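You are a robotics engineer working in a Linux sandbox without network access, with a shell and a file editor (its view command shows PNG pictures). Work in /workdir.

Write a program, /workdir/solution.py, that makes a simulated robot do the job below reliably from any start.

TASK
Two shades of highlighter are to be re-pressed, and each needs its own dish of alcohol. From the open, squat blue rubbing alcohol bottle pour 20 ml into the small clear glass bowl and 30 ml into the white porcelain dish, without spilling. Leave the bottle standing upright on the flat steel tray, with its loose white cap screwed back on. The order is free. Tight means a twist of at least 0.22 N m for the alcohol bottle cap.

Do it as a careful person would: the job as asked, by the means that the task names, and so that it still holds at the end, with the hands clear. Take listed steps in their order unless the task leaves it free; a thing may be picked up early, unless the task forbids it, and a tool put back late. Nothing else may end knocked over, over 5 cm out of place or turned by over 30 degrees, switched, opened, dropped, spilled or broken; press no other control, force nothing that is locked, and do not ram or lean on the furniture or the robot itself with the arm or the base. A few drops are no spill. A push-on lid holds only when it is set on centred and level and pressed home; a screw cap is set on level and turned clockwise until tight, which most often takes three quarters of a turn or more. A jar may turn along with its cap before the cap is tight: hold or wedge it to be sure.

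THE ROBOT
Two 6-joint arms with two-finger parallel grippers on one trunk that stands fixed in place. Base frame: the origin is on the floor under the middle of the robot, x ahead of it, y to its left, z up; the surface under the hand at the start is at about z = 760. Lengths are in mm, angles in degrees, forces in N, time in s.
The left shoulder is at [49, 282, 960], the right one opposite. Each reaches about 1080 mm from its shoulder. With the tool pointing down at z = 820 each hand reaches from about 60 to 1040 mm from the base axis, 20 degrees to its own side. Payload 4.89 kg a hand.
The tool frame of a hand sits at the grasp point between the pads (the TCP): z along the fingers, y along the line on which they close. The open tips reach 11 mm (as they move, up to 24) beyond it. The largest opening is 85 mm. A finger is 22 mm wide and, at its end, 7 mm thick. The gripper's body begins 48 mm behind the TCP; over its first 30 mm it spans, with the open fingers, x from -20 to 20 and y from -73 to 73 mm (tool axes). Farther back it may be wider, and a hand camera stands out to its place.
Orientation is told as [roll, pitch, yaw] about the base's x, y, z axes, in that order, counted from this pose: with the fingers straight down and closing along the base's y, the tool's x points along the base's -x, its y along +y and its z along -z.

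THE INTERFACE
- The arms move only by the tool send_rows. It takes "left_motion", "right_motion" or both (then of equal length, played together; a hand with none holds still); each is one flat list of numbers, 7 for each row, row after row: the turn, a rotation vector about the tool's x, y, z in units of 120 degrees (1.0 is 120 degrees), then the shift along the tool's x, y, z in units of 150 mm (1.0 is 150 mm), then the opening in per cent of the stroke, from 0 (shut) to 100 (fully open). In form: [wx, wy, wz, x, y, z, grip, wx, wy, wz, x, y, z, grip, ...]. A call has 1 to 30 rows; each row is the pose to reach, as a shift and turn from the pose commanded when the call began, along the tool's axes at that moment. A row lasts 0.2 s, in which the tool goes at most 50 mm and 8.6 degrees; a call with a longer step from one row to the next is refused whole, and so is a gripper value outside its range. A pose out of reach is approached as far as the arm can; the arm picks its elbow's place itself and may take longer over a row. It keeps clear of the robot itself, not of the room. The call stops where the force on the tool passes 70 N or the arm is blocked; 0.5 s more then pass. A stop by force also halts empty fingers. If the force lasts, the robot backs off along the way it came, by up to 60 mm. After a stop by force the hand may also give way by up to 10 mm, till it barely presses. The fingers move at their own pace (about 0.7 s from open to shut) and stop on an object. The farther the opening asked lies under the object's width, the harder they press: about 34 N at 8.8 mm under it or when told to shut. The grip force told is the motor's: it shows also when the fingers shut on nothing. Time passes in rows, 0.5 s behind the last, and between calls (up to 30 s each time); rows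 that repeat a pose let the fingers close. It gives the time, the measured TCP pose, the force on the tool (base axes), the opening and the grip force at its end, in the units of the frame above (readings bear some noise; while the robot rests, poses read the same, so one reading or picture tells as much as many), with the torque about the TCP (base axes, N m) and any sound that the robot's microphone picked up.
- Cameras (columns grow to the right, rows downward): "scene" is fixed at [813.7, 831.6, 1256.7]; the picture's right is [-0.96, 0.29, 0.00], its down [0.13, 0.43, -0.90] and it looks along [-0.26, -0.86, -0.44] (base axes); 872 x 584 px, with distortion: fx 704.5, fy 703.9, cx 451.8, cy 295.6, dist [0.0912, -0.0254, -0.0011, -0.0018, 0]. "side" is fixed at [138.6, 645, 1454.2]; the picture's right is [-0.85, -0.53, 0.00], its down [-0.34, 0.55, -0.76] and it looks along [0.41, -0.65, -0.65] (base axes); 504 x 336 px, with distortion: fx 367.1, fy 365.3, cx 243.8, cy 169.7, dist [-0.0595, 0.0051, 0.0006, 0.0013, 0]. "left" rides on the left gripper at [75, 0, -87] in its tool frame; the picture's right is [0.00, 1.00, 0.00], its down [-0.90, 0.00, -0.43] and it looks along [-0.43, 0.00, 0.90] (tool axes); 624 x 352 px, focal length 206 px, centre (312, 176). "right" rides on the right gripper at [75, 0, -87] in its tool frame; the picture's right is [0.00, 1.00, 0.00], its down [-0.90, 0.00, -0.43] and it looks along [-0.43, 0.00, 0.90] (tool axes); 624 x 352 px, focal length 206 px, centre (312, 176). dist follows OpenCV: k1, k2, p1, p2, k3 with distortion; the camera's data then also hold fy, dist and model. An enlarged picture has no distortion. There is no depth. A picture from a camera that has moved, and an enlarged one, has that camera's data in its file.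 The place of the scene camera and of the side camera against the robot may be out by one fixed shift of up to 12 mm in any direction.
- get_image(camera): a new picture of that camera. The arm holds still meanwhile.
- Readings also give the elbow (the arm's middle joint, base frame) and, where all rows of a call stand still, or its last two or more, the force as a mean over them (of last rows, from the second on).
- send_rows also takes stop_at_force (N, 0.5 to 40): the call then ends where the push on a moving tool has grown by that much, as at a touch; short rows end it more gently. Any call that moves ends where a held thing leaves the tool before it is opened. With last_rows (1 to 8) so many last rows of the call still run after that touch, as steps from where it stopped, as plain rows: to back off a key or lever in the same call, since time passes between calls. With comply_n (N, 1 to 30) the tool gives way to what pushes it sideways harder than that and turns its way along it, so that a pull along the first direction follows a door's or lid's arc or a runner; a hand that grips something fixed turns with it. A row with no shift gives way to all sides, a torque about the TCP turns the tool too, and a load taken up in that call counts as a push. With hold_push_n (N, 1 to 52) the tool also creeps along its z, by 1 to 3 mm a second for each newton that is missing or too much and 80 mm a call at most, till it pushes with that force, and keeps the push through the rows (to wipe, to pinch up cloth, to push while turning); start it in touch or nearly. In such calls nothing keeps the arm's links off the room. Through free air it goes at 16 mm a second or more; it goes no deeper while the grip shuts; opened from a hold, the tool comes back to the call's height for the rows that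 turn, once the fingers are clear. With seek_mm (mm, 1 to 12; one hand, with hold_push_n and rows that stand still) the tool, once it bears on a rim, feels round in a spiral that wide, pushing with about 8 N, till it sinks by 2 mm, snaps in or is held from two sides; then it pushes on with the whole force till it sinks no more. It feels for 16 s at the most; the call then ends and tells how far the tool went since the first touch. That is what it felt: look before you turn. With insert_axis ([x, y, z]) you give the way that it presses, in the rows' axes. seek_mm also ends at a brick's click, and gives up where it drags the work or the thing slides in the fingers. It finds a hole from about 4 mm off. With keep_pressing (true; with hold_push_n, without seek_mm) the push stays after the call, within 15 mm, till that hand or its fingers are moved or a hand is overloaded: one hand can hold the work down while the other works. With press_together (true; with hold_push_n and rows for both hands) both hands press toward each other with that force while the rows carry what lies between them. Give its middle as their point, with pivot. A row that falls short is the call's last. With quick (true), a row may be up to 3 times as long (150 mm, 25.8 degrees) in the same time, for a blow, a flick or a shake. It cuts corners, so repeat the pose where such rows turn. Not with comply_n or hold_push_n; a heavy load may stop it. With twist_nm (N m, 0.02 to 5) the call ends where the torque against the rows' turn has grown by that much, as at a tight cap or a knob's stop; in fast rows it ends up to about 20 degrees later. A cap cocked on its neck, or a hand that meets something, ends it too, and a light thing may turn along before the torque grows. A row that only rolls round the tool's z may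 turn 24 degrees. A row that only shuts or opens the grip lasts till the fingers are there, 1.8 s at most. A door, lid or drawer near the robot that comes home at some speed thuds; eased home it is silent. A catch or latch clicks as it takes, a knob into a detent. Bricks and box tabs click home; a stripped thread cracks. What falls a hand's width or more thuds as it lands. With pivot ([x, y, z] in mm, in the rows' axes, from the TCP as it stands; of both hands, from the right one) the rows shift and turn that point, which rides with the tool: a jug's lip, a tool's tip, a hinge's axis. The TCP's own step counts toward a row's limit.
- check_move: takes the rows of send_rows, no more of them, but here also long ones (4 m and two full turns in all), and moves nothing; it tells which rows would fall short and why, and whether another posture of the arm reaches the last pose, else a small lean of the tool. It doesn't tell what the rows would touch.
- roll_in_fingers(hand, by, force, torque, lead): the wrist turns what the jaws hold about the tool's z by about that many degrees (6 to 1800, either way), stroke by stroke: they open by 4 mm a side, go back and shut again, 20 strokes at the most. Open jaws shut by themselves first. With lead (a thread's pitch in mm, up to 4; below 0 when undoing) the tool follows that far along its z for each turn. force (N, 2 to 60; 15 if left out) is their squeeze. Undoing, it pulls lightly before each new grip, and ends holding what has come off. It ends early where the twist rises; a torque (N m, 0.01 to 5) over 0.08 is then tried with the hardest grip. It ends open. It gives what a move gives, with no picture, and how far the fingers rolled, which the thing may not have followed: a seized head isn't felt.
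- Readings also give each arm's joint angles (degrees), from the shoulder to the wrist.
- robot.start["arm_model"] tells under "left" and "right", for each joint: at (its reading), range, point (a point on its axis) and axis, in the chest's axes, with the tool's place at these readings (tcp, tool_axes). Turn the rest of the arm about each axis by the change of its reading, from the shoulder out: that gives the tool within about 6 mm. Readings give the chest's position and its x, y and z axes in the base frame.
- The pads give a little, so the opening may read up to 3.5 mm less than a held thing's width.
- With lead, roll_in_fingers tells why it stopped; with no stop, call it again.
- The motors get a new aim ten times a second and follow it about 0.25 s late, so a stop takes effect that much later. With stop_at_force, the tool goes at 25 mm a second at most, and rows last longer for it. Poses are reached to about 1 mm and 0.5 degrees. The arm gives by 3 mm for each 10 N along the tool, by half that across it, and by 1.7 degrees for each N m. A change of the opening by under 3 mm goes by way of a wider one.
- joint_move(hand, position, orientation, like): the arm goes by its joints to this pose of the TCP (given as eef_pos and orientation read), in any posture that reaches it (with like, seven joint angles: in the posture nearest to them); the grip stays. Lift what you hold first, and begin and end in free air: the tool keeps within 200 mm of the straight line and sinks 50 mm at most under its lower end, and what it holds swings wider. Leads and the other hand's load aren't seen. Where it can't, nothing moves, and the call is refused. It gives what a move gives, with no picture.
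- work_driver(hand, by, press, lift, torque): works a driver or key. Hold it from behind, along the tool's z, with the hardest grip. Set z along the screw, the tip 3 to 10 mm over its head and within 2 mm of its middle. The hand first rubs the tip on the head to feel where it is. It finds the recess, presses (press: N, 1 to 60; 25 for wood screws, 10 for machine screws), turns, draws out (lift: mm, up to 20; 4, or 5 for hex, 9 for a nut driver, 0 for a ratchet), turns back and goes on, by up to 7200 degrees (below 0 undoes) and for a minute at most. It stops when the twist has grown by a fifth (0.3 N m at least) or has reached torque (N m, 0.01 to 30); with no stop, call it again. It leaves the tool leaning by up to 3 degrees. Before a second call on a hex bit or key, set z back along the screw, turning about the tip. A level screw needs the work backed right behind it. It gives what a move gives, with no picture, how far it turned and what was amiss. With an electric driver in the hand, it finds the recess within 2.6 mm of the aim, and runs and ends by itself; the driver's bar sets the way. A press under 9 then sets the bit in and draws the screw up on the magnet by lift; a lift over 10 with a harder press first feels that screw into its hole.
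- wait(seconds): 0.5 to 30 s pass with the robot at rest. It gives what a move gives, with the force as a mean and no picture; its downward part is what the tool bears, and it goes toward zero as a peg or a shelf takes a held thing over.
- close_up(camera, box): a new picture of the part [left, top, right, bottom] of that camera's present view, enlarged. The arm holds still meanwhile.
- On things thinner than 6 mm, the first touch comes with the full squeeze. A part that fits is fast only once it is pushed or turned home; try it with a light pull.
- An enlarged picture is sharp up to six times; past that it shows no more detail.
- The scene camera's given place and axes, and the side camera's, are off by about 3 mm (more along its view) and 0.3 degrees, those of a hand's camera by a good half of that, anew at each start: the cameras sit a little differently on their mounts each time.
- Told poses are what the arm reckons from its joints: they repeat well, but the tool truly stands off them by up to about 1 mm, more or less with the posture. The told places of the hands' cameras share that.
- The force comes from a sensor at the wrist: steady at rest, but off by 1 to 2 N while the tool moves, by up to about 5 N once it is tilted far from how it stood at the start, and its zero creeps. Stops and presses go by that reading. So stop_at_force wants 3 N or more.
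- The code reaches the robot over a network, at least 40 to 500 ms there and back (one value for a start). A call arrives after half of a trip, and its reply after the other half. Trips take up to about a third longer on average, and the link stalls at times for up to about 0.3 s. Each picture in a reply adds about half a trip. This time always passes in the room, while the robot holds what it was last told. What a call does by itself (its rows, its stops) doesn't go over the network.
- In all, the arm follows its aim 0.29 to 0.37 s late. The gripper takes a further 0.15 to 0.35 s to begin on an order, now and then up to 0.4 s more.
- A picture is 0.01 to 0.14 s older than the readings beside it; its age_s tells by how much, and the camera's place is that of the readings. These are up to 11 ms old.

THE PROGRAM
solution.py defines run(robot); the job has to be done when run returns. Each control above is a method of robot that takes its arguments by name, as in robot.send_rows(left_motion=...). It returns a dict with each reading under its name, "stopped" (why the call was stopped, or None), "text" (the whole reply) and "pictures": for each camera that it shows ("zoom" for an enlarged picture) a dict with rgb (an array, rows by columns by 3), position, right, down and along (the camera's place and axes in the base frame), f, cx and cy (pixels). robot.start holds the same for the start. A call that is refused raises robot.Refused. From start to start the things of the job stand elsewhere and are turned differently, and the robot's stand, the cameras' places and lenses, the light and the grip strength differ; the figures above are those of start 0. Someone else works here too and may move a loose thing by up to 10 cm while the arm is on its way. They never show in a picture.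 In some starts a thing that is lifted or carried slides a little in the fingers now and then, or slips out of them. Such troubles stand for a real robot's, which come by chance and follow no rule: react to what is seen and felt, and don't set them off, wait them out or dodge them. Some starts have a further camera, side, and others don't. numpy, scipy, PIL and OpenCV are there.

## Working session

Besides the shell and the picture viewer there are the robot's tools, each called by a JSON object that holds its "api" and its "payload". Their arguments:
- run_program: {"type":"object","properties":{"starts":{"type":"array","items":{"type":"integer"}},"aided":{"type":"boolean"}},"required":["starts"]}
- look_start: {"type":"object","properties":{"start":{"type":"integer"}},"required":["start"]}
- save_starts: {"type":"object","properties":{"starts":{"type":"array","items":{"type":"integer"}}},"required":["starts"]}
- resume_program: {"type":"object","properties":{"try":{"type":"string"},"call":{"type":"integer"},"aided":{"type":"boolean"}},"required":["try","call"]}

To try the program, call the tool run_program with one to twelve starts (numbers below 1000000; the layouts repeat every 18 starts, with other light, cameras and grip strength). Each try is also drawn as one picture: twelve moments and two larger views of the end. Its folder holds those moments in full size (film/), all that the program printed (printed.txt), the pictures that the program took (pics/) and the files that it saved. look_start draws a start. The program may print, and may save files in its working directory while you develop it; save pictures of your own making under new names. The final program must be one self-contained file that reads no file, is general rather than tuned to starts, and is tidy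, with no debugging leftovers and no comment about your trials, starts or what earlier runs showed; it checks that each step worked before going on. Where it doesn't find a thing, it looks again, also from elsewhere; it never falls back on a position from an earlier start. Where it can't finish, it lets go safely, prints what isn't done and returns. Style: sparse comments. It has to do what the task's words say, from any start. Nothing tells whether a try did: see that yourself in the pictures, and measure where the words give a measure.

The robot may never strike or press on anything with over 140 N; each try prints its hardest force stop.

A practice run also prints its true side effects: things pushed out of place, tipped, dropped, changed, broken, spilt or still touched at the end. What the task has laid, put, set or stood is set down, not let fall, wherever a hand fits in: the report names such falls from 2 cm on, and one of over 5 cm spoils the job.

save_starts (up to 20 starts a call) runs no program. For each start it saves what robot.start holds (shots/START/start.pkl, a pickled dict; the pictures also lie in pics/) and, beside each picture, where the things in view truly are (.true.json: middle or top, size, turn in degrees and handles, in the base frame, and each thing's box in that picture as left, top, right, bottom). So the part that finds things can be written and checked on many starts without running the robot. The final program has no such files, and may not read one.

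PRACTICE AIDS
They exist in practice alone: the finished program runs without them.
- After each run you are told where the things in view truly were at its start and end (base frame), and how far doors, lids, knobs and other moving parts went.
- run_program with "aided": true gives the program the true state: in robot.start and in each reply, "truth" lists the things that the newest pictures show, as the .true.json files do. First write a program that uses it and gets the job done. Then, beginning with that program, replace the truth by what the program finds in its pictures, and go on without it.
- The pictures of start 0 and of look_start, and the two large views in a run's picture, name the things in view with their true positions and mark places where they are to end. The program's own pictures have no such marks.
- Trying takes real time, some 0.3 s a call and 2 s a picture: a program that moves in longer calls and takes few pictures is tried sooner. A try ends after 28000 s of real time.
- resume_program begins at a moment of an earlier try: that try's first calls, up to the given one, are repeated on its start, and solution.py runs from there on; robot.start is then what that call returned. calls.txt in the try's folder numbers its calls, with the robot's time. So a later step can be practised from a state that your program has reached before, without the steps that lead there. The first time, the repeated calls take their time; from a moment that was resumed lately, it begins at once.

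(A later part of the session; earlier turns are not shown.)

```bash
cd /workdir; cat p_job.py
```

```text
# ---------------------------------------------------------------- the job

# x, y to either side, z and forward lean of the hands while they look over the bench.
STATIONS = ((450, 200, 1080, 0), (650, 200, 1060, 0), (780, 150, 1040, 22))
CAP_GRIP = 27.0  # the TCP over the cap's lower edge
SEATED, HOME = 7.0, 13.5  # how much of the neck the cap hides
TWIST, TIGHT, STROKE = 0.35, 0.28, 100


class Job:
    def __init__(self, robot):
        self.arms = [Arm(robot, "left"), Arm(robot, "right")]
        self.places = {}
        self.surveys = 0
        self.clutter = None
        self.carrier = self.capper = None  # the arms that have the bottle and the cap
        self.hold = Hold()
        self.way_back = []
        self.flow = Flow()
        self.meant = {DISH: 0.0, BOWL: 0.0}
        self.ahead = [DISH, BOWL, TRAY]
        self.stood = None  # the bottle's place on the tray
        self.closed = False

    def other(self, arm):
        return self.arms[arm is self.arms[0]]

    # Finding things

    def place(self, thing):
        if thing not in self.places:
            self.survey()
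        if thing not in self.places:
            raise Trouble(f"the {thing.name} was not found")
        return self.places[thing]

    def moved(self, thing, pic=None):
        """Notes a thing's new place if the picture shows it; else it will be searched for."""
        old = self.places.pop(thing)
        if pic is not None:
            place, score = next(spot(thing, [pic], old))
            if score > thing.sure and apart(place, old) > 8:
                self.places[thing] = place
        return Trouble(f"the {thing.name} is not where it was")

    def survey(self):
        for arm in self.arms:
            if arm.flipped or arm.aim[0][2] < 1000:
                self.rest(arm, flipped=arm is self.carrier)
        free = [arm for arm in self.arms if arm is not self.carrier]
        aside = (0, 70, -50)[self.surveys % 3]
        self.surveys += 1
        pics = []
        for x, y, z, lean in STATIONS:
            for arm, side in ((free[0], 1), (free[-1], -1)):
                self.look_from(arm, [x + aside / 2, side * (y + aside), z], lean)
                pics.append(above_fingers(arm.picture()))
        for thing in (BOTTLE, DISH, CAP, TRAY):
            if thing not in self.places:
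                place, score = next(spot(thing, pics))
                if score > thing.sure:
                    self.places[thing] = place
        if BOWL not in self.places:
            self.pick_out_bowl(pics, free)
        area = Area(*BENCH, 4.0)
        covered = np.nan_to_num(off_table(pics, area, TABLE + 8)) > 0.6
        for thing, place in self.places.items():
            if thing is not BOWL:
                covered &= np.hypot(area.x - place[0], area.y - place[1]) > thing.radius * 1.1 + 18
        self.clutter = area, ndimage.binary_dilation(covered, iterations=4)
        for arm in free:
            arm.follow([down_pose([560, arm.side * 250, 1080], 180)])

    def look_from(self, arm, point, lean):
        point = np.array(point, float)
        if point[1] * arm.side < 0:
            point[1] = -arm.side * 50
        while not np.isfinite(arm.strain([leaning_pose(point, lean)], False)) and point[0] > 450:
            point[0] -= 20
        arm.follow([leaning_pose(point, lean)])

    def pick_out_bowl(self, pics, free):
        """Glass is faint, so each likely place gets a closer look."""
        likely = (place for place, _ in spot(BOWL, pics)
                  if all(apart(place, known) > 65 for known in self.places.values()))
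        for place in islice(likely, 6):
            arm, side = (free[0], 1) if place[1] > 0 else (free[-1], -1)
            x = np.clip(place[0] - 120, 450, 780)
            self.look_from(arm, [x, side * 150, 1040], np.clip((place[0] - x - 40) / 5, 0, 35))
            found = self.rim(arm, BOWL, place)
            if found is not None:
                self.places[BOWL] = found
                return

    def rim(self, arm, vessel, place):
        """A vessel's exact middle if it is near the place, else None."""
        pic = arm.close_up(at_height(place, vessel.top), vessel.radius + 22)
        rough, score = next(spot(vessel, [pic], place, 16))
        if score > vessel.sure:
            centre, _, share = fit_rim(pic, vessel, rough)
            if share > 0.5:
                return centre
        return None

    def crowding(self, points, beside):
        """A cost for bringing the points near other things."""
        cost = 0.0
        for thing, place in self.places.items():
            if thing not in (beside, TRAY) and not (thing is BOTTLE and self.carrier):
                near = np.hypot(*(points - place)[:, :2].T) < thing.radius + 12
                cost += 12 * (points[near, 2] < thing.top + 8).any()
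        area, covered = self.clutter
        low = points[points[:, 2] < TABLE + 66]
        if len(low):
            cost += 4 * min(10 * area.at(covered, low).mean(), 1)
        return cost

    # Getting about

    def rest(self, arm, flipped):
        """Takes a hand up and out to its own side, into the wrist posture wanted."""
        pan = arm.side * 55
        hold = self.hold if arm is self.carrier else Hold()
        point, mouth = [at_height(arm.base + out * heading(pan), z) for out, z in ((520, 1090), (580, 1100))]
        arm.travel(at_height(arm.aim[0], max(arm.aim[0][2], 950)), mm=30)
        arm.follow(swing(arm, hold, mouth, pan) if arm.flipped else glide(arm, point, pan + 180))
        if arm.flipped != flipped:
            arm.repose(*(upright_pose(hold, mouth, pan) if flipped else down_pose(point, pan + 180)), flipped)

    def carry(self, poses):
        """Takes the bottle to the first pose round the shoulder, and on through the others."""
        arm, (p, r) = self.carrier, poses[0]
        arm.follow(swing(arm, self.hold, p + r @ self.hold.mouth, azimuth_of(r @ self.hold.axes[:, 0])) + poses)

    # The bottle

    def mouth(self, arm, place, radius=30.0):
        """The mouth of the standing bottle if it is near the place, else None."""
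        pic = arm.close_up(place, radius)
        centre, axis, share = fit_mouth(pic, place, UP)
        if share < 0.75 or angle_between(axis, UP) > 6 or abs(centre[2] - place[2]) > 8:
            return None
        ray = centre - pic["position"]
        return pic["position"] + ray * (place - pic["position"])[2] / ray[2]

    def grip_bottle(self, arm, azimuth):
        """Shuts the fingers round the standing bottle; returns its mouth."""
        place = self.place(BOTTLE)
        p, r = hover_pose(place, azimuth, 60)
        arm.follow(swing(arm, Hold(), p + r @ Hold().mouth, azimuth) + [hover_pose(place, azimuth)] * 2, grip=100)
        found, score = next(spot(BOTTLE, [arm.picture()], place, 150))
        mouth = self.mouth(arm, at_height(found, place[2]), 45) if score > BOTTLE.sure else None
        if mouth is None:
            raise self.moved(BOTTLE)
        self.places[BOTTLE] = mouth
        if apart(mouth, place) > 30:
            raise Trouble("the bottle is not where it was")
        for short, options in ((62, {"mm": 30}), (0, {"mm": 12, "stop_at_force": 6})):
            p, r = upright_pose(Hold(), mouth, azimuth)
            arm.travel(p - short * heading(azimuth) + short / 10 * UP, r, rest=1, **options)
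            seen = self.mouth(arm, mouth)
            if seen is None:
                raise self.moved(BOTTLE, arm.picture())
            mouth = self.places[BOTTLE] = seen
        arm.trim(*upright_pose(Hold(), mouth, azimuth))
        arm.fingers(0)
        if not arm.holds(2 * BOTTLE.radius):
            raise Trouble("the fingers missed the bottle")
        return mouth

    def cost_of(self, arm, hold, thing):
        if thing not in self.places:
            return 0.0
        if thing in (BOTTLE, TRAY):
            return best_side(arm, hold, self.places[thing], self.crowding).cost
        return best_stance(arm, hold, self.places[thing], thing, self.crowding).cost

    def take_bottle(self, goal):
        """Has the bottle well held, in a hand that can bring it to the goal."""
        self.place(goal)
        if self.carrier:
            self.measure_hold()
            if goal is TRAY or self.hold.slid < 11:
                if np.isfinite(self.cost_of(self.carrier, self.hold, goal)):
                    return self.carrier
            self.stand_bottle(self.places[BOTTLE])
        place = self.place(BOTTLE)
        costs = [self.cost_of(arm, Hold(), BOTTLE) + self.cost_of(arm, Hold(), goal)
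                 + sum(min(self.cost_of(arm, Hold(), thing), 30) for thing in self.ahead if thing is not goal)
                 - 3 * arm.flipped for arm in self.arms]
        if not np.isfinite(min(costs)):
            raise Trouble(f"no hand can bring the bottle to the {goal.name}")
        arm = self.arms[int(np.argmin(costs))]
        self.rest(self.other(arm), flipped=False)
        if not arm.flipped:
            self.rest(arm, flipped=True)
        mouth = self.grip_bottle(arm, best_side(arm, Hold(), place, self.crowding).azimuth)
        self.carrier, self.hold = arm, Hold()
        arm.follow([(arm.aim[0] + rise * UP, arm.aim[1]) for rise in (5, 12, CARRY - mouth[2])], mm=18)
        self.measure_hold()
        return arm

    def measure_hold(self):
        """The bottle may slide and turn in the fingers."""
        arm = self.carrier
        if not arm.holds(2 * BOTTLE.radius):
            raise Trouble("the bottle slipped out")
        for radius in (28, 45):
            p, r = arm.pose
            mouth, axis = p + r @ self.hold.mouth, r @ self.hold.axes[:, 2]
            mouth, axis, share = fit_mouth(arm.close_up(mouth, radius, axis), mouth, axis)
            if share > 0.75:
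                x, _, z = r.T @ axis
                seen = Hold(np.degrees(np.arctan2(-z, x)), r.T @ (mouth - p))
                if abs(seen.pitch - self.hold.pitch) > 0.7 or np.linalg.norm(seen.mouth - self.hold.mouth) > 0.8:
                    self.hold = seen
                return
        raise Trouble("the bottle's mouth can't be seen")

    def stand_bottle(self, place):
        """Sets the bottle down so that its mouth comes to the place; returns the hand's picture of it."""
        arm = self.carrier
        side = best_side(arm, self.hold.for_standing(), place, self.crowding)
        if not np.isfinite(side.cost):
            raise Trouble("the place for the bottle is out of reach")
        self.carry([upright_pose(self.hold, at_height(place, CARRY), side.azimuth)] * 2)
        self.measure_hold()
        hold = self.hold.for_standing()
        p, r = upright_pose(hold, place, side.azimuth)
        p = p + 36 * np.sin(np.radians(hold.pitch - self.hold.pitch)) * UP
        arm.travel(p + 26 * UP, r, mm=20, degrees=4)
        touched = arm.go(p - 7 * UP, mm=3, stop_at_force=4)
        self.measure_hold()
        p, r = arm.pose
        gap = (p + (self.hold.mouth + BOTTLE_POINTS @ self.hold.axes.T) @ r.T)[:, 2].min() + BOTTLE_HEIGHT - place[2]
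        if not touched or gap > 4.5:
            raise Trouble("the bottle found no flat place to stand")
        self.places[BOTTLE], self.carrier = place, None
        self.leave_bottle(arm, side.azimuth)
        mouth = self.mouth(arm, place, 45)
        if mouth is None:
            raise self.moved(BOTTLE, arm.picture())
        self.places[BOTTLE] = mouth
        return arm.picture()

    def leave_bottle(self, arm, azimuth):
        arm.fingers(85)
        back = arm.aim[0] - 55 * heading(azimuth) + 12 * UP, arm.aim[1]
        arm.follow([back], mm=15)
        arm.follow([hover_pose(self.places[BOTTLE], azimuth)] * 2)

    # Pouring

    def pour(self, vessel):
        arm = self.take_bottle(vessel)
        place = self.places[vessel]
        stance = best_stance(arm, self.hold, place, vessel, self.crowding)
        way = way_to_look(self.hold, place, stance)
        self.carry(way[:1])
        self.way_back = way[::-1]
        arm.follow(way + way[-1:])
        place = self.rim(arm, vessel, place)
        if place is None:
            raise self.moved(vessel, arm.picture())
        self.places[vessel] = place
        self.fill(vessel, stance)
        self.way_back = []
        arm.follow(way[-1:], mm=15, degrees=4)
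        arm.follow(way[::-1])
        self.ahead.remove(vessel)

    def volume(self, vessel):
        pic = self.carrier.close_up(self.places[vessel], vessel.radius + 7)
        centre, size, share = fit_rim(pic, vessel, self.places[vessel])
        if share < 0.5:
            raise self.moved(vessel, self.carrier.picture())
        return pool_volume(pic, vessel, centre, size)

    def fill(self, vessel, stance):
        """Pours in measured steps, each a little short of what is missing."""
        def tip(tilts):
            self.measure_hold()
            poses = [pouring_pose(self.hold, self.places[vessel], stance, vessel, t) for t in tilts]
            self.carrier.follow(poses, mm=15, degrees=6)

        tip([self.flow.ready_tilt()] * 2)
        volume = self.volume(vessel)
        while (missing := vessel.dose - volume) > 0.04 * vessel.dose:
            step = min(missing, 0.6 * missing + 1.8, vessel.dose / 2)
            tilts = self.flow.tilts_for(step)
            if max(tilts) > FULL_TILT + 5 or self.meant[vessel] > volume + 1.3 * vessel.dose:
                raise Trouble(f"no more than {volume:.0f} ml can be seen in the {vessel.name}")
            tip(tilts)
            self.meant[vessel] += step
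            before, volume = volume, self.volume(vessel)
            self.flow.learn(max(tilts), volume - before)
        verdict = "Done" if volume < 1.12 * vessel.dose else "Too much"
        print(f"{verdict}: the {vessel.name} holds about {volume:.1f} ml")

    # Standing and closing

    def still_on_tray(self):
        return self.stood is not None and not self.carrier and apart(self.place(BOTTLE), self.stood) < 8

    def put_on_tray(self):
        if self.still_on_tray():
            return
        self.stood = None
        self.take_bottle(TRAY)
        try:
            pic = self.stand_bottle(at_height(self.places[TRAY], TRAY_FLOOR + BOTTLE_HEIGHT))
        except Trouble:
            self.places.pop(TRAY)
            raise
        if not on_tray(pic, self.places[BOTTLE]):
            raise self.moved(TRAY)
        self.stood = self.places[BOTTLE]

    def closing_stances(self, place):
        """Which hand holds the bottle from where, and how the other stands over it."""
        options = []
        for holder in self.arms:
            capper = self.other(holder)
            line = unit(at_height(place - capper.base, 0))
            for side in sides(holder, Hold(), place, self.crowding):
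                wrist = place - holder.hand * heading(side.azimuth)
                room = holder.side * np.cross(line, wrist - capper.base)[2]
                for azimuth in (side.azimuth, side.azimuth + 180):
                    poses = [down_pose(place + z * UP, azimuth + a) for z in (10, 100) for a in range(-50, 51, 10)]
                    cost = side.cost + capper.strain(poses, False) + max(220 - room, 0) / 25
                    if room > 110 and np.isfinite(cost):
                        options.append((cost, holder, side.azimuth, azimuth))
        if not options:
            raise Trouble("the hands can't both reach the bottle")
        return min(options, key=lambda option: option[0])[1:]

    def take_cap(self, arm):
        place = self.place(CAP)

        def cost(azimuth):
            poses = [down_pose(at_height(place, z), azimuth + a) for z in (TABLE + CAP_GRIP, 930) for a in (0, 45, 90)]
            points = np.concatenate([p + HAND * [1, 0.75, 1] @ r.T for p, r in poses[:3]])
            return arm.strain(poses, False) + self.crowding(points, CAP) + angle_between(
                heading(azimuth + 45), at_height(arm.base - place, 0)) / 90

        azimuth = min(range(0, 360, 15), key=cost)
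        hover = at_height(place, 930) + 30 * heading(azimuth)
        arm.follow(glide(arm, at_height(hover, 1000), azimuth) + [down_pose(hover, azimuth)] * 2, grip=70)
        for z in (TABLE + 60, TABLE + CAP_GRIP):
            found, score = next(spot(CAP, [arm.close_up(place, 40)], place, 14))
            if score < CAP.sure:
                raise self.moved(CAP, above_fingers(arm.picture()))
            place = self.places[CAP] = found
            options = {"mm": 10, "stop_at_force": 6} if z < TABLE + 60 else {}
            arm.travel(*down_pose(at_height(place, z), azimuth), rest=1, **options)
        # Two grips at right angles centre it in the hand.
        arm.fingers(0)
        arm.fingers(50)
        arm.play([down_pose(arm.aim[0], azimuth + a) for a in (22.5, 45, 67.5, 90)])
        arm.fingers(0)
        if not arm.holds(2 * CAP.radius):
            raise Trouble("the fingers missed the cap")
        self.capper = arm
        arm.follow([(arm.aim[0] + rise * UP, arm.aim[1]) for rise in (8, 190)], mm=30)
        self.check_cap()

    def check_cap(self):
        if not self.capper.holds(2 * CAP.radius):
            raise Trouble("the cap slipped out")

    def close_bottle(self):
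        """One hand holds the bottle on the tray while the other screws the cap on."""
        if self.closed:
            return
        self.put_on_tray()
        holder, side, azimuth = self.closing_stances(self.place(BOTTLE))
        capper = self.other(holder)
        self.place(CAP)
        for arm in sorted(self.arms, key=lambda arm: not arm.flipped):
            self.rest(arm, flipped=arm is holder)
        self.take_cap(capper)
        pan = capper.side * 40
        capper.follow(glide(capper, at_height(capper.base + 520 * heading(pan), 1000), pan + 180))
        mouth = self.grip_bottle(holder, side)
        if not self.still_on_tray():
            raise Trouble("the bottle has left its place on the tray")
        self.seat_cap(capper, holder, mouth, azimuth)
        self.screw_cap(capper, holder, mouth, azimuth)
        self.closed = True
        capper.fingers(56)
        self.rest(capper, flipped=False)
        self.leave_bottle(holder, side)
        if not on_tray(holder.picture(), mouth):
            print("Not done: the closed bottle can't be seen on the tray")

    def seat_cap(self, capper, holder, mouth, azimuth):
        mouth = self.mouth(holder, mouth)
        if mouth is None:
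            raise self.moved(BOTTLE)
        over = mouth + (CAP_GRIP + 14) * UP
        capper.follow(glide(capper, at_height(over, 1000), azimuth) + [down_pose(over, azimuth)] * 2, mm=30)
        capper.trim(*down_pose(over, azimuth))
        self.check_cap()
        capper.go(mouth + (CAP_GRIP - 16) * UP, mm=3, stop_at_force=5)
        for reach in (5, 8, None):
            self.check_cap()
            if self.covered(holder, mouth) >= SEATED:
                self.capper = None
                return
            if reach:
                capper.play([capper.aim] * 3, hold_push_n=8, seek_mm=reach)
        raise Trouble("the cap would not go over the neck")

    def covered(self, holder, mouth):
        return covered_depth(holder.close_up(mouth - 6 * UP, 36), mouth)

    def screw_cap(self, capper, holder, mouth, azimuth):
        p = at_height(capper.aim[0], mouth[2] + CAP_GRIP - 13)

        def stroke(way):
            """Open fingers let the cap settle level before each grip. True once it binds."""
            first = azimuth + way * STROKE / 2
            capper.fingers(46)
            capper.follow(glide(capper, p, first))
            capper.fingers(0)
            if not capper.holds(2 * CAP.radius):
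                raise Trouble("the cap left the neck")
            poses = [down_pose(p, first - way * a) for a in range(10, STROKE + 1, 10)]
            capper.play(poses, hold_push_n=5, **({"twist_nm": TWIST} if way > 0 else {}))
            return abs(capper.reading("wrist_torque")[2]) > TIGHT

        undo = 0
        for _ in range(3):
            for _ in range(undo):
                stroke(-1)
            strokes = next((n for n in range(1, 9) if stroke(1)), None)
            if strokes is None:
                raise Trouble("the cap does not tighten")
            capper.fingers(46)
            capper.follow(glide(capper, p, azimuth))
            # A cap that binds early and high sits cocked on the thread.
            if self.covered(holder, mouth) >= (HOME if strokes < 3 else HOME - 2.5):
                return
            undo = strokes + 1
        raise Trouble("the cap is tight but not home")

    # When something goes wrong

    def recover(self):
        """Rights the bottle if it is held, puts the cap back, and lifts empty hands clear."""
        way, self.way_back = self.way_back, []
        if self.carrier and not self.carrier.holds(2 * BOTTLE.radius):
            self.carrier = None
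        if self.capper and not self.capper.holds(2 * CAP.radius):
            self.capper = None
        for arm in sorted(self.arms, key=lambda arm: arm.flipped):
            if arm is self.carrier:
                tilts = [angle_between(r @ self.hold.axes[:, 2], UP) for _, r in [arm.aim] + way]
                way = [pose for pose, tilt in zip(way, tilts[1:]) if tilt < tilts[0]]
                arm.follow(way or [(at_height(arm.aim[0], max(arm.aim[0][2], CARRY - 57)), arm.aim[1])], mm=20)
            elif arm.aim[0][2] < 950:
                if arm is not self.capper:
                    arm.fingers(85 if arm.flipped else 56)
                arm.travel(at_height(arm.aim[0], 960), mm=20)
        if self.capper:
            arm, place = self.capper, self.places[CAP]
            self.rest(self.other(arm), self.other(arm).flipped)
            azimuth = azimuth_of(arm.base - place)
            arm.follow(glide(arm, at_height(place, 1000), azimuth) + [down_pose(at_height(place, TABLE + 50), azimuth)])
            arm.go(at_height(place, TABLE + CAP_GRIP - 3), mm=3, stop_at_force=4)
            arm.fingers(56)
            self.capper = None
            arm.travel(at_height(place, 980))

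    def finish(self):
        if self.carrier:
            self.stand_bottle(self.places[BOTTLE])
        for arm in sorted(self.arms, key=lambda arm: arm.flipped):
            self.rest(arm, arm.flipped)


def attempt(job, robot, step, tries=6):
    """Runs a step till it works; returns what stood in the way if it never does."""
    for _ in range(tries):
        try:
            step()
            return None
        except (Trouble, robot.Refused) as trouble:
            why = trouble
            print(f"Trying again: {why}")
        try:
            job.recover()
        except (Trouble, robot.Refused) as trouble:
            print(f"Could not back off: {trouble}")
    return why


def run(robot):
    job = Job(robot)
    for what, step in (("30 ml in the porcelain dish", lambda: job.pour(DISH)),
                       ("20 ml in the glass bowl", lambda: job.pour(BOWL)),
                       ("the bottle on the tray", job.put_on_tray),
                       ("the cap screwed tight", job.close_bottle),
                       ("the hands clear", job.finish)):
        why = attempt(job, robot, step)
        if why:
            print(f"Not done: {what} ({why})")
```

```bash
cd /workdir; cat p_fit.py p_see.py p_pour.py d_log.py mock.py mk.sh; ls runs/016_start49 runs/016_start49/film; cat runs/016_start49/printed.txt | head -30
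```

```text
# ---------------------------------------------------------------- seeing

def brightness(pic, blur=0.8):
    return log_colour(pic, blur).mean(2)


def normals_of(pixels):
    """Outward normals of a closed convex curve."""
    along = unit(np.roll(pixels, -1, 0) - np.roll(pixels, 1, 0))
    normals = along[:, ::-1] * [1, -1]
    return normals * np.sign((normals * (pixels - pixels.mean(0))).sum())


def circle_outline(pic, centre, axis, radius):
    pixels = project(pic, ring(centre, radius, np.arange(0, 360, 3), axis))
    return pixels, normals_of(pixels)


def falls(feature, pixels, normals, reach):
    """How steeply the feature falls outward, at offsets along each normal."""
    offsets = np.arange(-reach, reach + 0.25, 0.5)
    strips = sample(feature, pixels[:, None] + offsets[:, None] * normals[:, None])
    return offsets, np.nan_to_num(-np.gradient(strips, 0.5, axis=1))


def fit_outline(feature, outline, guess, reaches, least=0.02):
    """Moves outline(params) onto the edges. Returns the params and the share of points that fit."""
    params = np.array(guess, float)
    for reach in reaches:
        pixels, normals = outline(params)
        offsets, fall = falls(feature, pixels, normals, reach)
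        rows, at = np.arange(len(fall)), fall[:, 1:-1].argmax(1) + 1
        before, peak, after = fall[rows, at - 1], fall[rows, at], fall[rows, at + 1]
        nudge = np.clip(0.25 * (after - before) / np.maximum(2 * peak - before - after, 1e-9), -0.5, 0.5)
        edges = pixels + (offsets[at] + nudge)[:, None] * normals
        seen = peak > least
        if seen.sum() < 10:
            return params, 0.0

        def misses(q):
            return ((outline(q)[0] - edges) * normals).sum(1)[seen]

        for loss in ("soft_l1", "cauchy"):
            params = least_squares(misses, params, loss=loss, f_scale=max(reach / 8, 0.4), max_nfev=12).x
    return params, (np.abs(misses(params)) < max(reach / 3, 1)).sum() / len(seen)


BENCH = (240, -620), (1140, 620)
TABLE_TINT = np.array([0.22, 0.0, -0.15])


def paleness(pic):
    """High on white, lower on the brown table, in shadow and on coloured things."""
    colour = log_colour(pic)
    return colour[..., 1] - 2.5 * np.abs(colour[..., 0] - colour[..., 1] + 0.02)


def redness(pic, blur=1.0):
    colour = log_colour(pic, blur)
    return colour[..., 0] - colour[..., 1]


def white_balance(pic):
    """The gains that take a camera's colour cast out, from the brown table."""
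    colour = log_colour(pic).reshape(-1, 3)
    tint = colour - colour[:, 1:2]
    brown = (np.abs(tint - TABLE_TINT) < 0.12).all(1)
    return np.exp(TABLE_TINT - np.median(tint[brown], 0)) if brown.mean() > 0.03 else np.ones(3)


def lens_place(pic):
    """The hand camera's place in the tool frame, from the outline of the open fingertips."""
    def outline(place):
        view = dict(aimed(pic, np.eye(3)), position=place)
        pixels, normals = [], []
        for mirror in ([1, 1, 1], [1, -1, 1]):
            inside = project(view, np.multiply(mirror, [0, 47, -8]))
            for ends in FINGER_EDGES * mirror:
                edge = project(view, np.linspace(*ends, 12))
                normal = unit(edge[-1] - edge[0])[::-1] * [1, -1]
                pixels.append(edge)
                normals.append(np.tile(normal * np.sign(normal @ (edge[0] - inside)), (12, 1)))
        return np.concatenate(pixels), np.concatenate(normals)

    darkness = -np.sqrt(cv2.GaussianBlur(pic["rgb"].astype(np.float32), (0, 0), 0.6).mean(2)) / 8
    place, share = fit_outline(darkness, outline, CAMERA_AT, (7, 3, 2))
    return place if share > 0.7 else CAMERA_AT


def above_fingers(pic):
    return dict(pic, rgb=pic["rgb"][:205])


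class Area:
    """A grid on the table, on which pictures are laid as if seen from above."""

    def __init__(self, low, high, cell):
        self.low, self.cell = np.array(low[:2], float), cell
        self.x, self.y = np.meshgrid(*[np.arange(low[i], high[i], cell) for i in (0, 1)], indexing="ij")

    @classmethod
    def around(cls, place, reach, cell=2.0):
        return cls(place[:2] - reach, place[:2] + reach, cell)

    def view(self, pic, image, z):
        return sample(image, project(pic, np.stack([self.x, self.y, np.full_like(self.x, z)], -1)))

    def at(self, grid, points):
        cells = np.clip(((points[:, :2] - self.low) / self.cell).round(), 0, np.array(grid.shape) - 1)
        return grid[tuple(cells.astype(int).T)]

    def offsets(self, reach):
        steps = np.arange(-int(reach / self.cell), int(reach / self.cell) + 1) * self.cell
        return np.meshgrid(steps, steps, indexing="ij")

    def sectors(self, inner, outer, count):
        x, y = self.offsets(outer)
        which = (np.arctan2(y, x) / (2 * np.pi) * count).round() % count
        return [(np.hypot(x, y) >= inner) & (np.hypot(x, y) <= outer) & (which == k) for k in range(count)]

    def peaks(self, score, z):
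        """Places and their scores, the best first."""
        while True:
            at = np.unravel_index(score.argmax(), score.shape)
            yield np.array([self.x[at], self.y[at], z]), score[at]
            score = np.where(np.hypot(self.x - self.x[at], self.y - self.y[at]) < 40, -1, score)


def mean_over(image, mask):
    """The mean under the mask at each cell; NaN where little of it is seen."""
    kernel = (mask / mask.sum()).astype(np.float32)
    total, seen = [cv2.filter2D(part.astype(np.float32), -1, kernel, borderType=cv2.BORDER_CONSTANT)
                   for part in (np.nan_to_num(image), np.isfinite(image))]
    return np.where(seen > 0.6, total / np.maximum(seen, 0.6), np.nan)


def weak_third(parts):
    return np.sort(np.nan_to_num(parts), 0)[1:len(parts) // 3 + 1].mean(0)


def bottle_score(pic, area, thing):
    colour = log_colour(pic)
    teal = (np.clip((colour[..., 1] - colour[..., 0] - 0.09) / 0.07, 0, 1)
            * np.clip((0.13 - np.abs(colour[..., 1] - colour[..., 2])) / 0.05, 0, 1))
    body, neck = [area.view(pic, teal, thing.top - depth) for depth in (40, 2)]
    inside = weak_third([mean_over(body, s) for s in area.sectors(8, 28, 9)])
    outside, beside = [np.nan_to_num([mean_over(level, s) for s in area.sectors(*band, 9)]).mean(0)
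                       for level, band in ((body, (44, 52)), (neck, (18, 30)))]
    middle = mean_over(neck, area.sectors(0, 13, 1)[0])
    return inside * (1 - outside) * (0.2 + 0.8 * middle) * (1 - 0.7 * beside)


def white_disc_score(pic, area, thing):
    pale, r = area.view(pic, paleness(pic), thing.top), thing.radius
    bands = zip(area.sectors(r - 7, r - 1, 12), area.sectors(r + 2, r + 8, 12))
    return weak_third([mean_over(pale, a) - mean_over(pale, b) for a, b in bands])


def glass_rim_score(pic, area, thing):
    dx, dy = np.gradient(area.view(pic, brightness(pic, 0.6), thing.top - 1), area.cell)
    power = dx * dx + dy * dy + 0.012 ** 2
    twice = (dx * dx - dy * dy) / power, 2 * dx * dy / power
    parts = []
    for k, sector in enumerate(area.sectors(thing.radius - 5, thing.radius + 1, 18)):
        angle = np.radians(40 * k)
        parts.append(mean_over(twice[0] * np.cos(angle) + twice[1] * np.sin(angle), sector))
    return np.sort(np.nan_to_num(parts), 0)[1:14].mean(0) * clearness(pic, area, thing)


def clearness(pic, area, thing):
    """1 where the inside of a ring looks like what lies around it, down to 0 on a solid thing."""
    colour, r = area.view(pic, log_colour(pic), thing.top), thing.radius
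    changes = [np.linalg.norm(mean_over(colour, a) - mean_over(colour, b), axis=-1)
               for a, b in zip(area.sectors(6, r - 10, 8), area.sectors(r + 3, r + 11, 8))]
    return np.clip((0.75 - np.sort(np.nan_to_num(changes), 0)[4]) / 0.35, 0, 1)


def off_table(pics, area, z):
    """From 0 on the bare brown top to 1 on other things, by most of the views."""
    views = []
    for pic in pics:
        light = brightness(pic)
        grey = np.where(light > np.median(light) - 0.7, np.clip((0.15 - redness(pic)) / 0.09, 0, 1), np.nan)
        views.append(area.view(pic, grey, z))
    return np.ma.median(np.ma.masked_invalid(views), 0).filled(np.nan)


def tray_score(pics, area):
    covered = off_table(pics, area, TRAY.top - 3)
    x, y = area.offsets(115)
    scores = []
    for yaw in range(0, 180, 5):
        u, v = np.tensordot(turn(UP, -yaw)[:2, :2], [x, y], 1)
        beyond = np.maximum(np.abs(u) - TRAY_SIZE[0] / 2, np.abs(v) - TRAY_SIZE[1] / 2)
        which = np.floor(np.arctan2(v / TRAY_SIZE[1], u / TRAY_SIZE[0]) / np.pi * 4) % 8
        parts = [mean_over(covered, (which == k) & (np.abs(beyond + 7) < 5))
                 - mean_over(covered, (which == k) & (np.abs(beyond - 7) < 5)) for k in range(8)]
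        scores.append(np.nan_to_num(parts).mean(0) * np.nan_to_num(mean_over(covered, beyond < -4)) ** 2)
    return np.max(scores, 0)


def on_tray(pic, place):
    """Whether there is steel, not table, round the near side of the bottle's foot."""
    angles = azimuth_of(pic["position"] - place) + np.arange(-100, 101, 4)
    around = [ring(at_height(place, TRAY_FLOOR), BOTTLE.radius + gap, angles) for gap in (4, 6, 8)]
    return (sample(redness(pic), project(pic, np.array(around))) > 0.14).mean() < 0.25


def spot(thing, pics, near=None, reach=125.0):
    """Where the pictures may show a thing, near a place or anywhere: places and scores, the best first."""
    cell = {TRAY: 4.0, BOTTLE: 3.0}.get(thing, 2.0 if near is None else 1.0)
    area = Area(*BENCH, cell) if near is None else Area.around(near, reach + thing.radius + 16, cell)
    if thing is TRAY:
        score = tray_score(pics, area)
    else:
        scorer = {BOTTLE: bottle_score, BOWL: glass_rim_score}.get(thing, white_disc_score)
        score = np.sort(np.nan_to_num([scorer(pic, area, thing) for pic in pics]), 0)[-2:].mean(0)
    if near is not None:
        score[np.hypot(area.x - near[0], area.y - near[1]) > reach] = -1
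    return area.peaks(score, thing.top)


def pixels_per_mm(pic, place):
    return pic["f"] / ((place - pic["position"]) @ pic["along"])


def fit_circle(pic, feature, centre, axis, radius, reaches):
    """A circle's middle and axis from a guess, and the share of its edge that fits."""
    first = unit(np.cross(axis, pic["right"]))
    tips = np.radians([first, np.cross(first, axis)])

    def posed(q):
        return centre + q[:3], unit(axis + q[3:] @ tips)

    q, share = fit_outline(feature, lambda q: circle_outline(pic, *posed(q), radius), np.zeros(5),
                           np.array(reaches) * pixels_per_mm(pic, centre) + 1, least=0.01)
    return (*posed(q), share)


def fit_mouth(pic, centre, axis):
    """The bottle's mouth, from the edge of the dark opening anywhere in a close-up."""
    colour, scale = log_colour(pic, 1.0), pixels_per_mm(pic, centre)
    red = colour[..., 0] - colour[..., 1]
    foreign = ndimage.maximum_filter(np.maximum(red + 0.1, 0), 1 + 2 * int(scale / 5))
    light = colour[..., 1] - 6 * foreign
    shrink = max(scale / 2.5, 1)
    small, teal = [cv2.resize(part, None, fx=1 / shrink, fy=1 / shrink, interpolation=cv2.INTER_AREA)
                   for part in (light, np.clip((-0.03 - red) / 0.07, 0, 1))]

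    def moved(image, by):
        return cv2.warpAffine(image, np.c_[np.eye(2), -by / shrink], image.shape[::-1])

    guesses = []
    for nearer, pitch in product((0.88, 0.94, 1.0, 1.06, 1.12), (-16, -8, 0, 8, 16)):
        place = pic["position"] + (centre - pic["position"]) * nearer
        facing = turn(pic["right"], pitch) @ axis
        pixels, normals = circle_outline(pic, place, facing, MOUTH_RADIUS)
        middle, score = pixels.mean(0), 0
        for point, mm in zip(pixels[::3] - middle, normals[::3] * scale):
            step = np.clip(moved(small, point + 0.45 * mm) - moved(small, point - 0.9 * mm), -0.1, 0.25)
            score += step * moved(teal, point - 0.5 * mm) * moved(teal, point + 0.3 * mm)
        at = (np.array(np.unravel_index(score.argmax(), score.shape))[::-1] + 0.5) * shrink - 0.5
        place = place + (at - middle) @ [pic["right"], pic["down"]] * nearer / scale
        guesses.append((score.max(), place, facing))
    guesses.sort(key=lambda guess: -guess[0])
    fits = [fit_circle(pic, -light, *guess[1:], MOUTH_RADIUS, (0.8, 0.5, 0.3)) for guess in guesses[:3]]
    return max(fits, key=lambda fit: fit[2])


def covered_depth(pic, mouth):
    """How far below the mouth the cap hides the near side of the neck."""
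    angles = azimuth_of(pic["position"] - mouth) + np.arange(-20, 21, 4)
    depths = np.arange(0, 16, 0.5)
    neck = np.array([ring(mouth - depth * UP, NECK_RADIUS, angles) for depth in depths])
    blue = (sample(redness(pic), project(pic, neck)) < -0.08).mean(1) > 0.5
    return depths[blue.argmax()] if blue.any() else depths[-1]


def fit_rim(pic, vessel, place):
    """A vessel's middle and apparent size from the far side of its rim, and the share that fits."""
    colour, centre, radius = log_colour(pic), at_height(place, vessel.top), vessel.radius
    angles = azimuth_of(centre - pic["position"]) + np.arange(-120, 121.0)
    ways = ring(np.zeros(3), 1, angles)
    for reach in (4.0, 2.0, 1.2):
        offsets = np.arange(-reach, reach + 2.6, 0.125)
        strips = sample(colour, project(pic, centre - UP + (radius + offsets)[:, None] * ways[:, None]))
        seen = ndimage.minimum_filter1d(np.isfinite(strips).all((1, 2)), 13)
        strips = ndimage.gaussian_filter1d(np.nan_to_num(strips), 3, axis=0)
        edge = np.log(np.linalg.norm(np.gradient(strips, 0.125, axis=1), axis=2) + 0.04)
        outermost = edge[:, :-20] - ndimage.uniform_filter1d(edge, 15, axis=1)[:, 13:-7]
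        seen &= outermost.max(1) > 0.4
        if seen.sum() < 60:
            return centre, 1.0, 0.0
        found, change = offsets[outermost.argmax(1)][seen], np.zeros(3)
        effects = np.c_[ways[seen, :2], np.full(seen.sum(), float(reach < 4))]
        for loss in ("soft_l1", "cauchy"):
            change = least_squares(lambda q: effects @ q - found, change, loss=loss, f_scale=0.3).x
        centre, radius = centre + [*change[:2], 0], radius + change[2]
    share = (np.abs(effects @ change - found) < 0.6).sum() / len(angles)
    return centre, radius / vessel.radius, share if abs(radius - vessel.radius) < 2.2 else 0.0


# ---------------------------------------------------------------- the liquid

# The inside of the vessels: depths under the rim, and the radii there.
INSIDE = {DISH: ([1, 11, 12.7, 14.5, 16.7, 18.7, 20.7, 24, 26, 27],
                 [37.3, 34.6, 34.2, 33.5, 32.3, 31.2, 29.9, 26.8, 22, 14]),
          BOWL: ([1, 9, 11.5, 14, 16, 18, 20.5, 23, 26, 29, 30.5],
                 [26, 24.3, 23.8, 23.3, 22.7, 22, 20.8, 19.3, 16.7, 12, 6])}


def pool_volume(pic, vessel, centre, size):
    """The volume under the level at which the bluish pool meets the far wall."""
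    depths = np.arange(INSIDE[vessel][0][-1], 2, -0.05)
    radii = np.interp(depths, *INSIDE[vessel])
    ways = ring(np.zeros(3), 1, azimuth_of(centre - pic["position"]) + np.arange(-80, 81, 2))[:, None]
< truncated lines 317-356 >
...['centre']) > 3 and t['centre'][2] < 800 and old['centre'][2] < 800: say('TRUTH moved', k, old['centre'], t['centre'])
    return r
class Spy:
    def __init__(s, robot): s.robot = robot; note(robot.start)
    def __getattr__(s, k): return getattr(s.robot, k)
    def get_image(s, **k): return note(s.robot.get_image(**k))
    def close_up(s, **k): return note(s.robot.close_up(**k))
    def joint_move(s, **k): r = note(s.robot.joint_move(**k)); say('joint_move', k['hand'], r[k['hand'] + '_joint angles']); return r
    def send_rows(s, **k):
        r = note(s.robot.send_rows(**k)); n = 'left' if 'left_motion' in k else 'right'
        odd = [l[:230] for l in r['text'].split('\n') if not l.startswith(('left_', 'right_', 'chest', 't:')) and 'allow' not in l and l.strip()]
        if odd or len(k) > 1 or r[n + '_gripper_width'] != NOW.get(n, 0) and abs(r[n + '_gripper_width'] - NOW.get(n, 0)) > .5:
            say(n, [x for x in k if 'motion' not in x], r[n + '_eef_pos'], r[n + '_orientation'], 'F', r[n + '_force'], 'Tz', r[n + '_wrist_torque'][2], 'w', r[n + '_gripper_width'], r[n + '_gripper_force'], odd or '')
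        NOW[n] = r[n + '_gripper_width']
        return r
def _pictured(f):
    def g(arm, *a, **k):
        pic = f(arm, *a, **k); fr = sys._getframe(1)
        LOG.append(dict(tag=fr.f_code.co_name + ('' if a else ' wide'), by=fr.f_back.f_code.co_name, pic=dict(pic, rgb=np.clip(pic['rgb'] + .5, 0, 255).astype(np.uint8)), pose=arm.pose, arm=arm.name, t=NOW['t'], truth={k: dict(v) for k, v in TRUTH.items()}, fresh=list(NOW['fresh']), args=a))
        return pic
    return g
Arm.picture, Arm.close_up = _pictured(Arm.picture), _pictured(Arm.close_up)
def true_at(k): return np.array(TRUTH[k]['centre']) if k in TRUTH else np.zeros(3)
_spot, _fit_mouth, _fit_rim, _covered, _on_tray = spot, fit_mouth, fit_rim, covered_depth, on_tray
def spot(thing, pics, near=None, reach=125.0):
    for p, s in _spot(thing, pics, near, reach):
        say('#%d' % (len(LOG) - 1), 'spot', thing.name, (p - true_at(thing.name))[:2], s); yield p, s
def fit_mouth(pic, c, ax, *a):
    m, axis, sh = _fit_mouth(pic, c, ax, *a); say('#%d' % (len(LOG) - 1), 'mouth', m - 51.5 * axis - true_at('bottle'), 'tilt', angle_between(axis, UP), TRUTH.get('bottle', {}).get('tilt'), 'share', sh, 'at', m); return m, axis, sh
def fit_rim(pic, v, p):
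    c, size, sh = _fit_rim(pic, v, p); say('   rim', v.name, (c - true_at(v.name))[:2], '%.3f' % size, sh); return c, size, sh
def covered_depth(pic, m):
    d = _covered(pic, m); say('#%d' % (len(LOG) - 1), 'covered', d, 'cap', true_at('cap') - m); return d
def on_tray(pic, p):
    d = _on_tray(pic, p); say('#%d' % (len(LOG) - 1), 'on tray', d, true_at('bottle') - true_at('tray')); return d
def _told(name, after=None):
    f = getattr(Job, name)
    def g(job, *a):
        say('>', name, *[getattr(x, 'name', x) for x in a])
        try: r = f(job, *a)
        except Exception as e: say('!', name, repr(e)[:300]); raise
        if after: say('  ', after(job, r))
        return r
    setattr(Job, name, g)
for _n in ('survey', 'grip_bottle', 'stand_bottle', 'pour', 'fill', 'take_cap', 'seat_cap', 'screw_cap', 'recover', 'close_bottle'): _told(_n)
_measure = Job.measure_hold
def measure_hold(job):
    _measure(job); NOTES[-1] += ' HOLD pitch %.1f slid %s' % (job.hold.pitch, job.hold.mouth - job.hold.plain); LOG[-1]['hold'] = (job.hold.pitch, job.hold.mouth)
Job.measure_hold = measure_hold
_volume, _learn = Job.volume, Flow.learn
def volume(job, v):
    try: V = _volume(job, v)
    finally: LOG[-1].update(vessel=v.name, place=job.places.get(v))
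    say('#%d' % (len(LOG) - 1), 'VOLUME', v.name, V); NOW.setdefault('ml', []).append('%.1f' % V); return V
def learn(flow, top, ml):
    say('   TOP', top, 'onset', flow.onset, 'meant', (top - flow.onset) * flow.PROMPT * flow.ML_PER_DEGREE, 'got', ml); _learn(flow, top, ml)
Job.volume, Flow.learn = volume, learn
_init = Job.__init__
def _keep_job(job, robot): NOW['job'] = job; _init(job, robot)
Job.__init__ = _keep_job
_run = run
def after_run(job): pass
def run(robot):
    try:
        _run(Spy(robot)); say('ML', *NOW.get('ml', [])); after_run(NOW['job'])
    except Exception: print(traceback.format_exc()[-700:])
    finally:
        pickle.dump(LOG, open('log.pkl', 'wb')); open('notes.txt', 'w').write('\n'.join(NOTES))
"""kinematic mock: python3 mock.py [layouts] ; MOVE=thing to shift one thing by up to 100 mm"""
import sys,os; from dev import *
import warnings,time; warnings.filterwarnings('ignore')
exec(''.join(open('/workdir/'+f).read() for f in ('p_core.py','p_things.py','p_plan.py','p_fit.py','p_see.py','p_pour.py','p_job.py')))
def places_of(i):
    T=true_of(i); g=lambda n: np.array(T[n].get('centre',T[n].get('top')))
    P=dict(bottle=g('rubbing alcohol bottle'),dish=g('porcelain mixing dish'),bowl=g('small glass bowl'),tray=g('drying tray')); P['cap']=P['bowl']-[385,219,13]; P['tamper']=P['cap']+[290,-225,0]; P['pot']=P['bowl']+[-17,61,0]; P['lid']=P['cap']+[428,-245,0]
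    return P
SIZE=dict(bottle=(38.4,863),dish=(40,791),bowl=(31,799),cap=(17,776),tamper=(22,818),pot=(15,786),lid=(36,818))
def segdist(a,b,c,d):
    s=np.linspace(0,1,12)[:,None]; return np.linalg.norm((a+(b-a)*s)[:,None]-(c+(d-c)*s)[None],axis=2).min()
class Mock:
    class Refused(Exception): pass
    def __init__(s,i,P):
        s.start=pickle.load(open(f'shots/{i}/start.pkl','rb')); s.P=P; s.r=dict(s.start); s.t=0; s.bad={}; s.held={}; s.strokes=0; s.gap=1e9; s.trace=[]
        s.k={n:Arm(s,n) for n in('left','right')}; s.aim={n:s.k[n].pose for n in s.k}; s.fl={n:False for n in s.k}; s.w={n:85. for n in s.k}; s.q={n:s.k[n].joints(*s.aim[n],False)[0] for n in s.k}; s.capped=False
    def warn(s,k,v): s.bad.setdefault(k,(round(s.t),v))
    def links(s,n):
        a=s.k[n]; p,r=s.aim[n]; q=np.radians(s.q[n]); ah=heading(-a.side*s.q[n][0]); el=a.base+a.upper*(np.sin(q[1])*ah+np.cos(q[1])*UP); kn=el+a.fore*(np.sin(q[1]+q[2])*ah+np.cos(q[1]+q[2])*UP)
        return [a.base,el,kn,p-a.hand*r[:,2],p-130*r[:,2]]
    def put(s,n,p,r,jump=False):
        a=s.k[n]; q,spare=a.joints(p,r,s.fl[n])
        if spare<0: s.warn('reach',(n,p))
        if (q<a.limits[:,0]).any() or (q>a.limits[:,1]).any(): s.warn('limit',(n,q))
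        if not jump and np.abs(q-s.q[n]).max()>30: s.warn('jump',(n,q,s.q[n]))
        if abs(abs(q[4])-90)>75: s.warn('singular',(n,q))
        s.q[n]=q; s.aim[n]=(p,r)
        pts=p+HAND*[1,0.75 if s.w[n]<62 else 1,1]@r.T
        if s.held.get(n)=='bottle':
            pts=load_points(Hold(),(p,r)); s.P['bottle']=p+r@Hold().mouth
        if s.held.get(n)=='cap': s.P['cap']=p.copy()
        if pts[:,2].min()<757.5: s.warn('table',(n,p))
        for k,(rad,top) in SIZE.items():
            if k in s.held.values() or (k=='cap' and s.capped): continue
            if k in('bottle','cap') and apart(p,s.P[k])<70 and (k=='cap' or s.fl[n]) : continue
            if k=='bottle' and apart(p,s.P[k])<5: continue
            if ((np.hypot(*(pts-s.P[k])[:,:2].T)<rad+2)&(pts[:,2]<top+2)).any(): s.warn('hit '+k,(n,p))
        A,B=s.links('left'),s.links('right'); g=min(segdist(a,b,c,d) for a,b in zip(A,A[1:]) for c,d in zip(B,B[1:]))
        if g<s.gap: s.gap,s.gapt=g,s.t
    def reply(s,stopped=None):
        for n in s.k:
            p,r=s.aim[n]; s.r[n+'_eef_pos']=p; s.r[n+'_orientation']=Rotation.from_matrix(r@TOOL_DOWN).as_euler('xyz',degrees=True); s.r[n+'_gripper_width']=s.w[n]; s.r[n+'_joint angles']=np.insert(s.q[n],2,0)
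            s.r[n+'_wrist_torque']=[0,0,.4 if stopped=='twist' else 0]
        return dict(s.r,stopped=stopped,text='',t=s.t)
    def send_rows(s,left_motion=None,right_motion=None,**o):
        n='left' if left_motion else 'right'; rows=np.reshape(left_motion or right_motion,(-1,7)); P0,R0=s.aim[n]; assert len(rows)<=30
        s.t+=.8
        for row in rows:
            p,r=P0+R0@row[3:6]*150,R0@Rotation.from_rotvec(row[:3]*120,degrees=True).as_matrix(); p0,r0=s.aim[n]; d=Rotation.from_matrix(r0.T@r).as_rotvec(degrees=True); s.t+=.2
            roll=np.hypot(d[0],d[1])<.01 and np.linalg.norm(p-p0)<.01
            if np.linalg.norm(p-p0)>50 or np.linalg.norm(d)>(24 if roll else 8.6): s.warn('refused',(n,p-p0,d))
            s.put(n,p,r); w=row[6]*.85
            if w<10 and n not in s.held:
                s.held[n]='bottle' if s.fl[n] else 'cap'
            if w>10 and n in s.held: s.capped|=s.held[n]=='cap' and p[2]>860; del s.held[n]
            s.w[n]={'bottle':74,'cap':33}[s.held[n]] if n in s.held else w
            if 'stop_at_force' in o and s.held.get(n)=='bottle' and s.P['bottle'][2]<864.5: return s.reply('force')
            if 'stop_at_force' in o and s.held.get(n)=='cap' and p[2]<883 and p[2]>800: return s.reply('force')
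        if 'twist_nm' in o:
            s.strokes+=1
            if s.strokes==3: return s.reply('twist')
        return s.reply()
    def joint_move(s,hand,position,orientation,like):
        s.fl[hand]=like[5]<0; s.t+=5; s.put(hand,np.array(position),Rotation.from_euler('xyz',orientation,degrees=True).as_matrix()@TOOL_DOWN,True); return s.reply()
    def get_image(s,camera): s.cam=camera; return dict(pictures={camera:s.start['pictures'][camera]})
    def close_up(s,camera,box): s.cam=camera; return dict(pictures={'zoom':s.start['pictures'][camera]})
def spot(thing,pics,near=None,reach=125):
    if near is not None and M.pending and M.pending[0]==thing.name: M.P[thing.name]=M.P[thing.name]+M.pending[1]; M.pending=None
    p=at_height(M.P[thing.name],thing.top)
    while True: yield (p,1.) if near is None or apart(p,near)<(min(reach,30) if os.environ.get('FAR') else reach) else (near,0.)
def fit_mouth(pic,c,ax,level=False): return (c,ax,1.) if 'bottle' in M.held.values() else (at_height(M.P['bottle'],c[2]),UP,1.)
def fit_rim(pic,v,p): return p,1.,1.
def covered_depth(*a): return 15
def on_tray(pic,p): return apart(p,M.P['tray'])<20
def off_table(pics,area,z): return 1.*((np.hypot(area.x-M.P['tamper'][0],area.y-M.P['tamper'][1])<16)|((abs(area.x-M.P['bowl'][0]+97)<135)&(abs(area.y-M.P['bowl'][1])<180)))
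Job.volume=lambda s,v: s.meant[v]
for name in ('fill','grip_bottle','seat_cap','stand_bottle'):
    def wrap(f,name=name):
        def g(s,*a):
            M.trace.append({'fill':lambda:f'{a[0].name}:{s.carrier.name[0]}{a[1].azimuth:.0f}/{a[1].lean}/{a[1].cost:.1f}','grip_bottle':lambda:f'grip:{a[0].name[0]}{a[1]:.0f}','seat_cap':lambda:f'cap:{a[0].name[0]}{a[3]:.0f}','stand_bottle':lambda:'stand'}[name]()); return f(s,*a)
        return g
    setattr(Job,name,wrap(getattr(Job,name)))
_print=print
def print(*a,**k):
    if not str(a[0]).startswith('Done'): _print(*[str(x).replace('Trying again: the ','!') for x in a],end=k.get('end','\n' if 'cpu' in str(a) else '; '))
rng=np.random.default_rng(int(os.environ.get('SEED',0)))
for i in [int(a) for a in sys.argv[1:]] or range(18):
    P=places_of(i); M=Mock(i,P); M.pending=None; t0=time.time(); k=os.environ.get('MOVE')
    if k:
        for _ in range(99):
            d=heading(rng.uniform(0,360))*rng.uniform(60,100); q=P[k]+d
            if all(apart(q,P[o])>SIZE.get(k,(90,))[0]+SIZE.get(o,(90,))[0]+20 for o in P if o!=k) and q[0]>P['cap'][0]-100: break
        if k=='tray': M.P[k]=q
        else: M.pending=(k,d)
    print(i,end=' '); run(M); print(' '.join(M.trace),f't={M.t:.0f} gap {M.gap:.0f}@{M.gapt:.0f} cpu {time.time()-t0:.0f}',M.bad or '')
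#!/bin/bash
cd /workdir; cat "$@" > solution.py; python3 -m py_compile solution.py && wc -l solution.py
runs/016_start49:
calls.txt
film
film.png
log.pkl
notes.txt
pics
printed.txt
solution.py

runs/016_start49/film:
00_0s.png
01_32s.png
02_52s.png
03_71s.png
04_88s.png
05_108s.png
06_133s.png
07_171s.png
08_202s.png
09_239s.png
10_300s.png
11_347s.png
Trying again: the right arm was stopped: stopped in row 6 (right hand): the held thing left the tool; the commanded pose is now the measured one
Done: the dish holds about 31.0 ml
Done: the bowl holds about 20.6 ml
Trying again: the cap left the neck
Trying again: the right arm was stopped: stopped in row 4 (left hand): the force on the tool passed its limit at 106 N (the readings are from after the stop) (hand on the other arm); the commanded pose is now the measured one
Trying again: the right arm was stopped: stopped in row 4 (left hand): the force on the tool passed its limit at 106 N (the readings are from after the stop) (hand on the other arm); the commanded pose is now the measured one
Trying again: the right arm was stopped: stopped in row 4 (left hand): the force on the tool passed its limit at 82 N (the readings are from after the stop) (hand on the other arm); the commanded pose is now the measured one
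Trying again: the right arm was stopped: stopped in row 4 (left hand): the force on the tool passed its limit at 107 N (the readings are from after the stop) (hand on the other arm); the commanded pose is now the measured one
Trying again: the right arm was stopped: stopped in row 4 (left hand): the force on the tool passed its limit at 104 N (the readings are from after the stop) (hand on the other arm); the commanded pose is now the measured one
Not done: the cap screwed tight (the right arm was stopped: stopped in row 4 (left hand): the force on the tool passed its limit at 104 N (the readings are from after the stop) (hand on the other arm); the commanded pose is now the measured one)
Trying again: the left arm was stopped: stopped in row 3 (left hand): the force on the tool passed its limit at 81 N (the readings are from after the stop) (hand on the other arm); the commanded pose is now the measured one
Trying again: the left arm was stopped: stopped in row 4 (left hand): the force on the tool passed its limit at 107 N (the readings are from after the stop) (hand on the other arm); the commanded pose is now the measured one
Trying again: the left arm was stopped: stopped in row 3 (left hand): the force on the tool passed its limit at 82 N (the readings are from after the stop) (hand on the other arm); the commanded pose is now the measured one
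Trying again: the left arm was stopped: stopped in row 3 (left hand): the force on the tool passed its limit at 99 N (the readings are from after the stop) (hand on the other arm); the commanded pose is now the measured one
Trying again: the left arm was stopped: stopped in row 3 (left hand): the force on the tool passed its limit at 83 N (the readings are from after the stop) (hand on the other arm); the commanded pose is now the measured one
Trying again: the left arm was stopped: stopped in row 3 (right hand): the force on the tool passed its limit at 106 N (the readings are from after the stop) (hand on the other arm); the commanded pose is now the measured one
Not done: the hands clear (the left arm was stopped: stopped in row 3 (right hand): the force on the tool passed its limit at 106 N (the readings are from after the stop) (hand on the other arm); the commanded pose is now the measured one)
```

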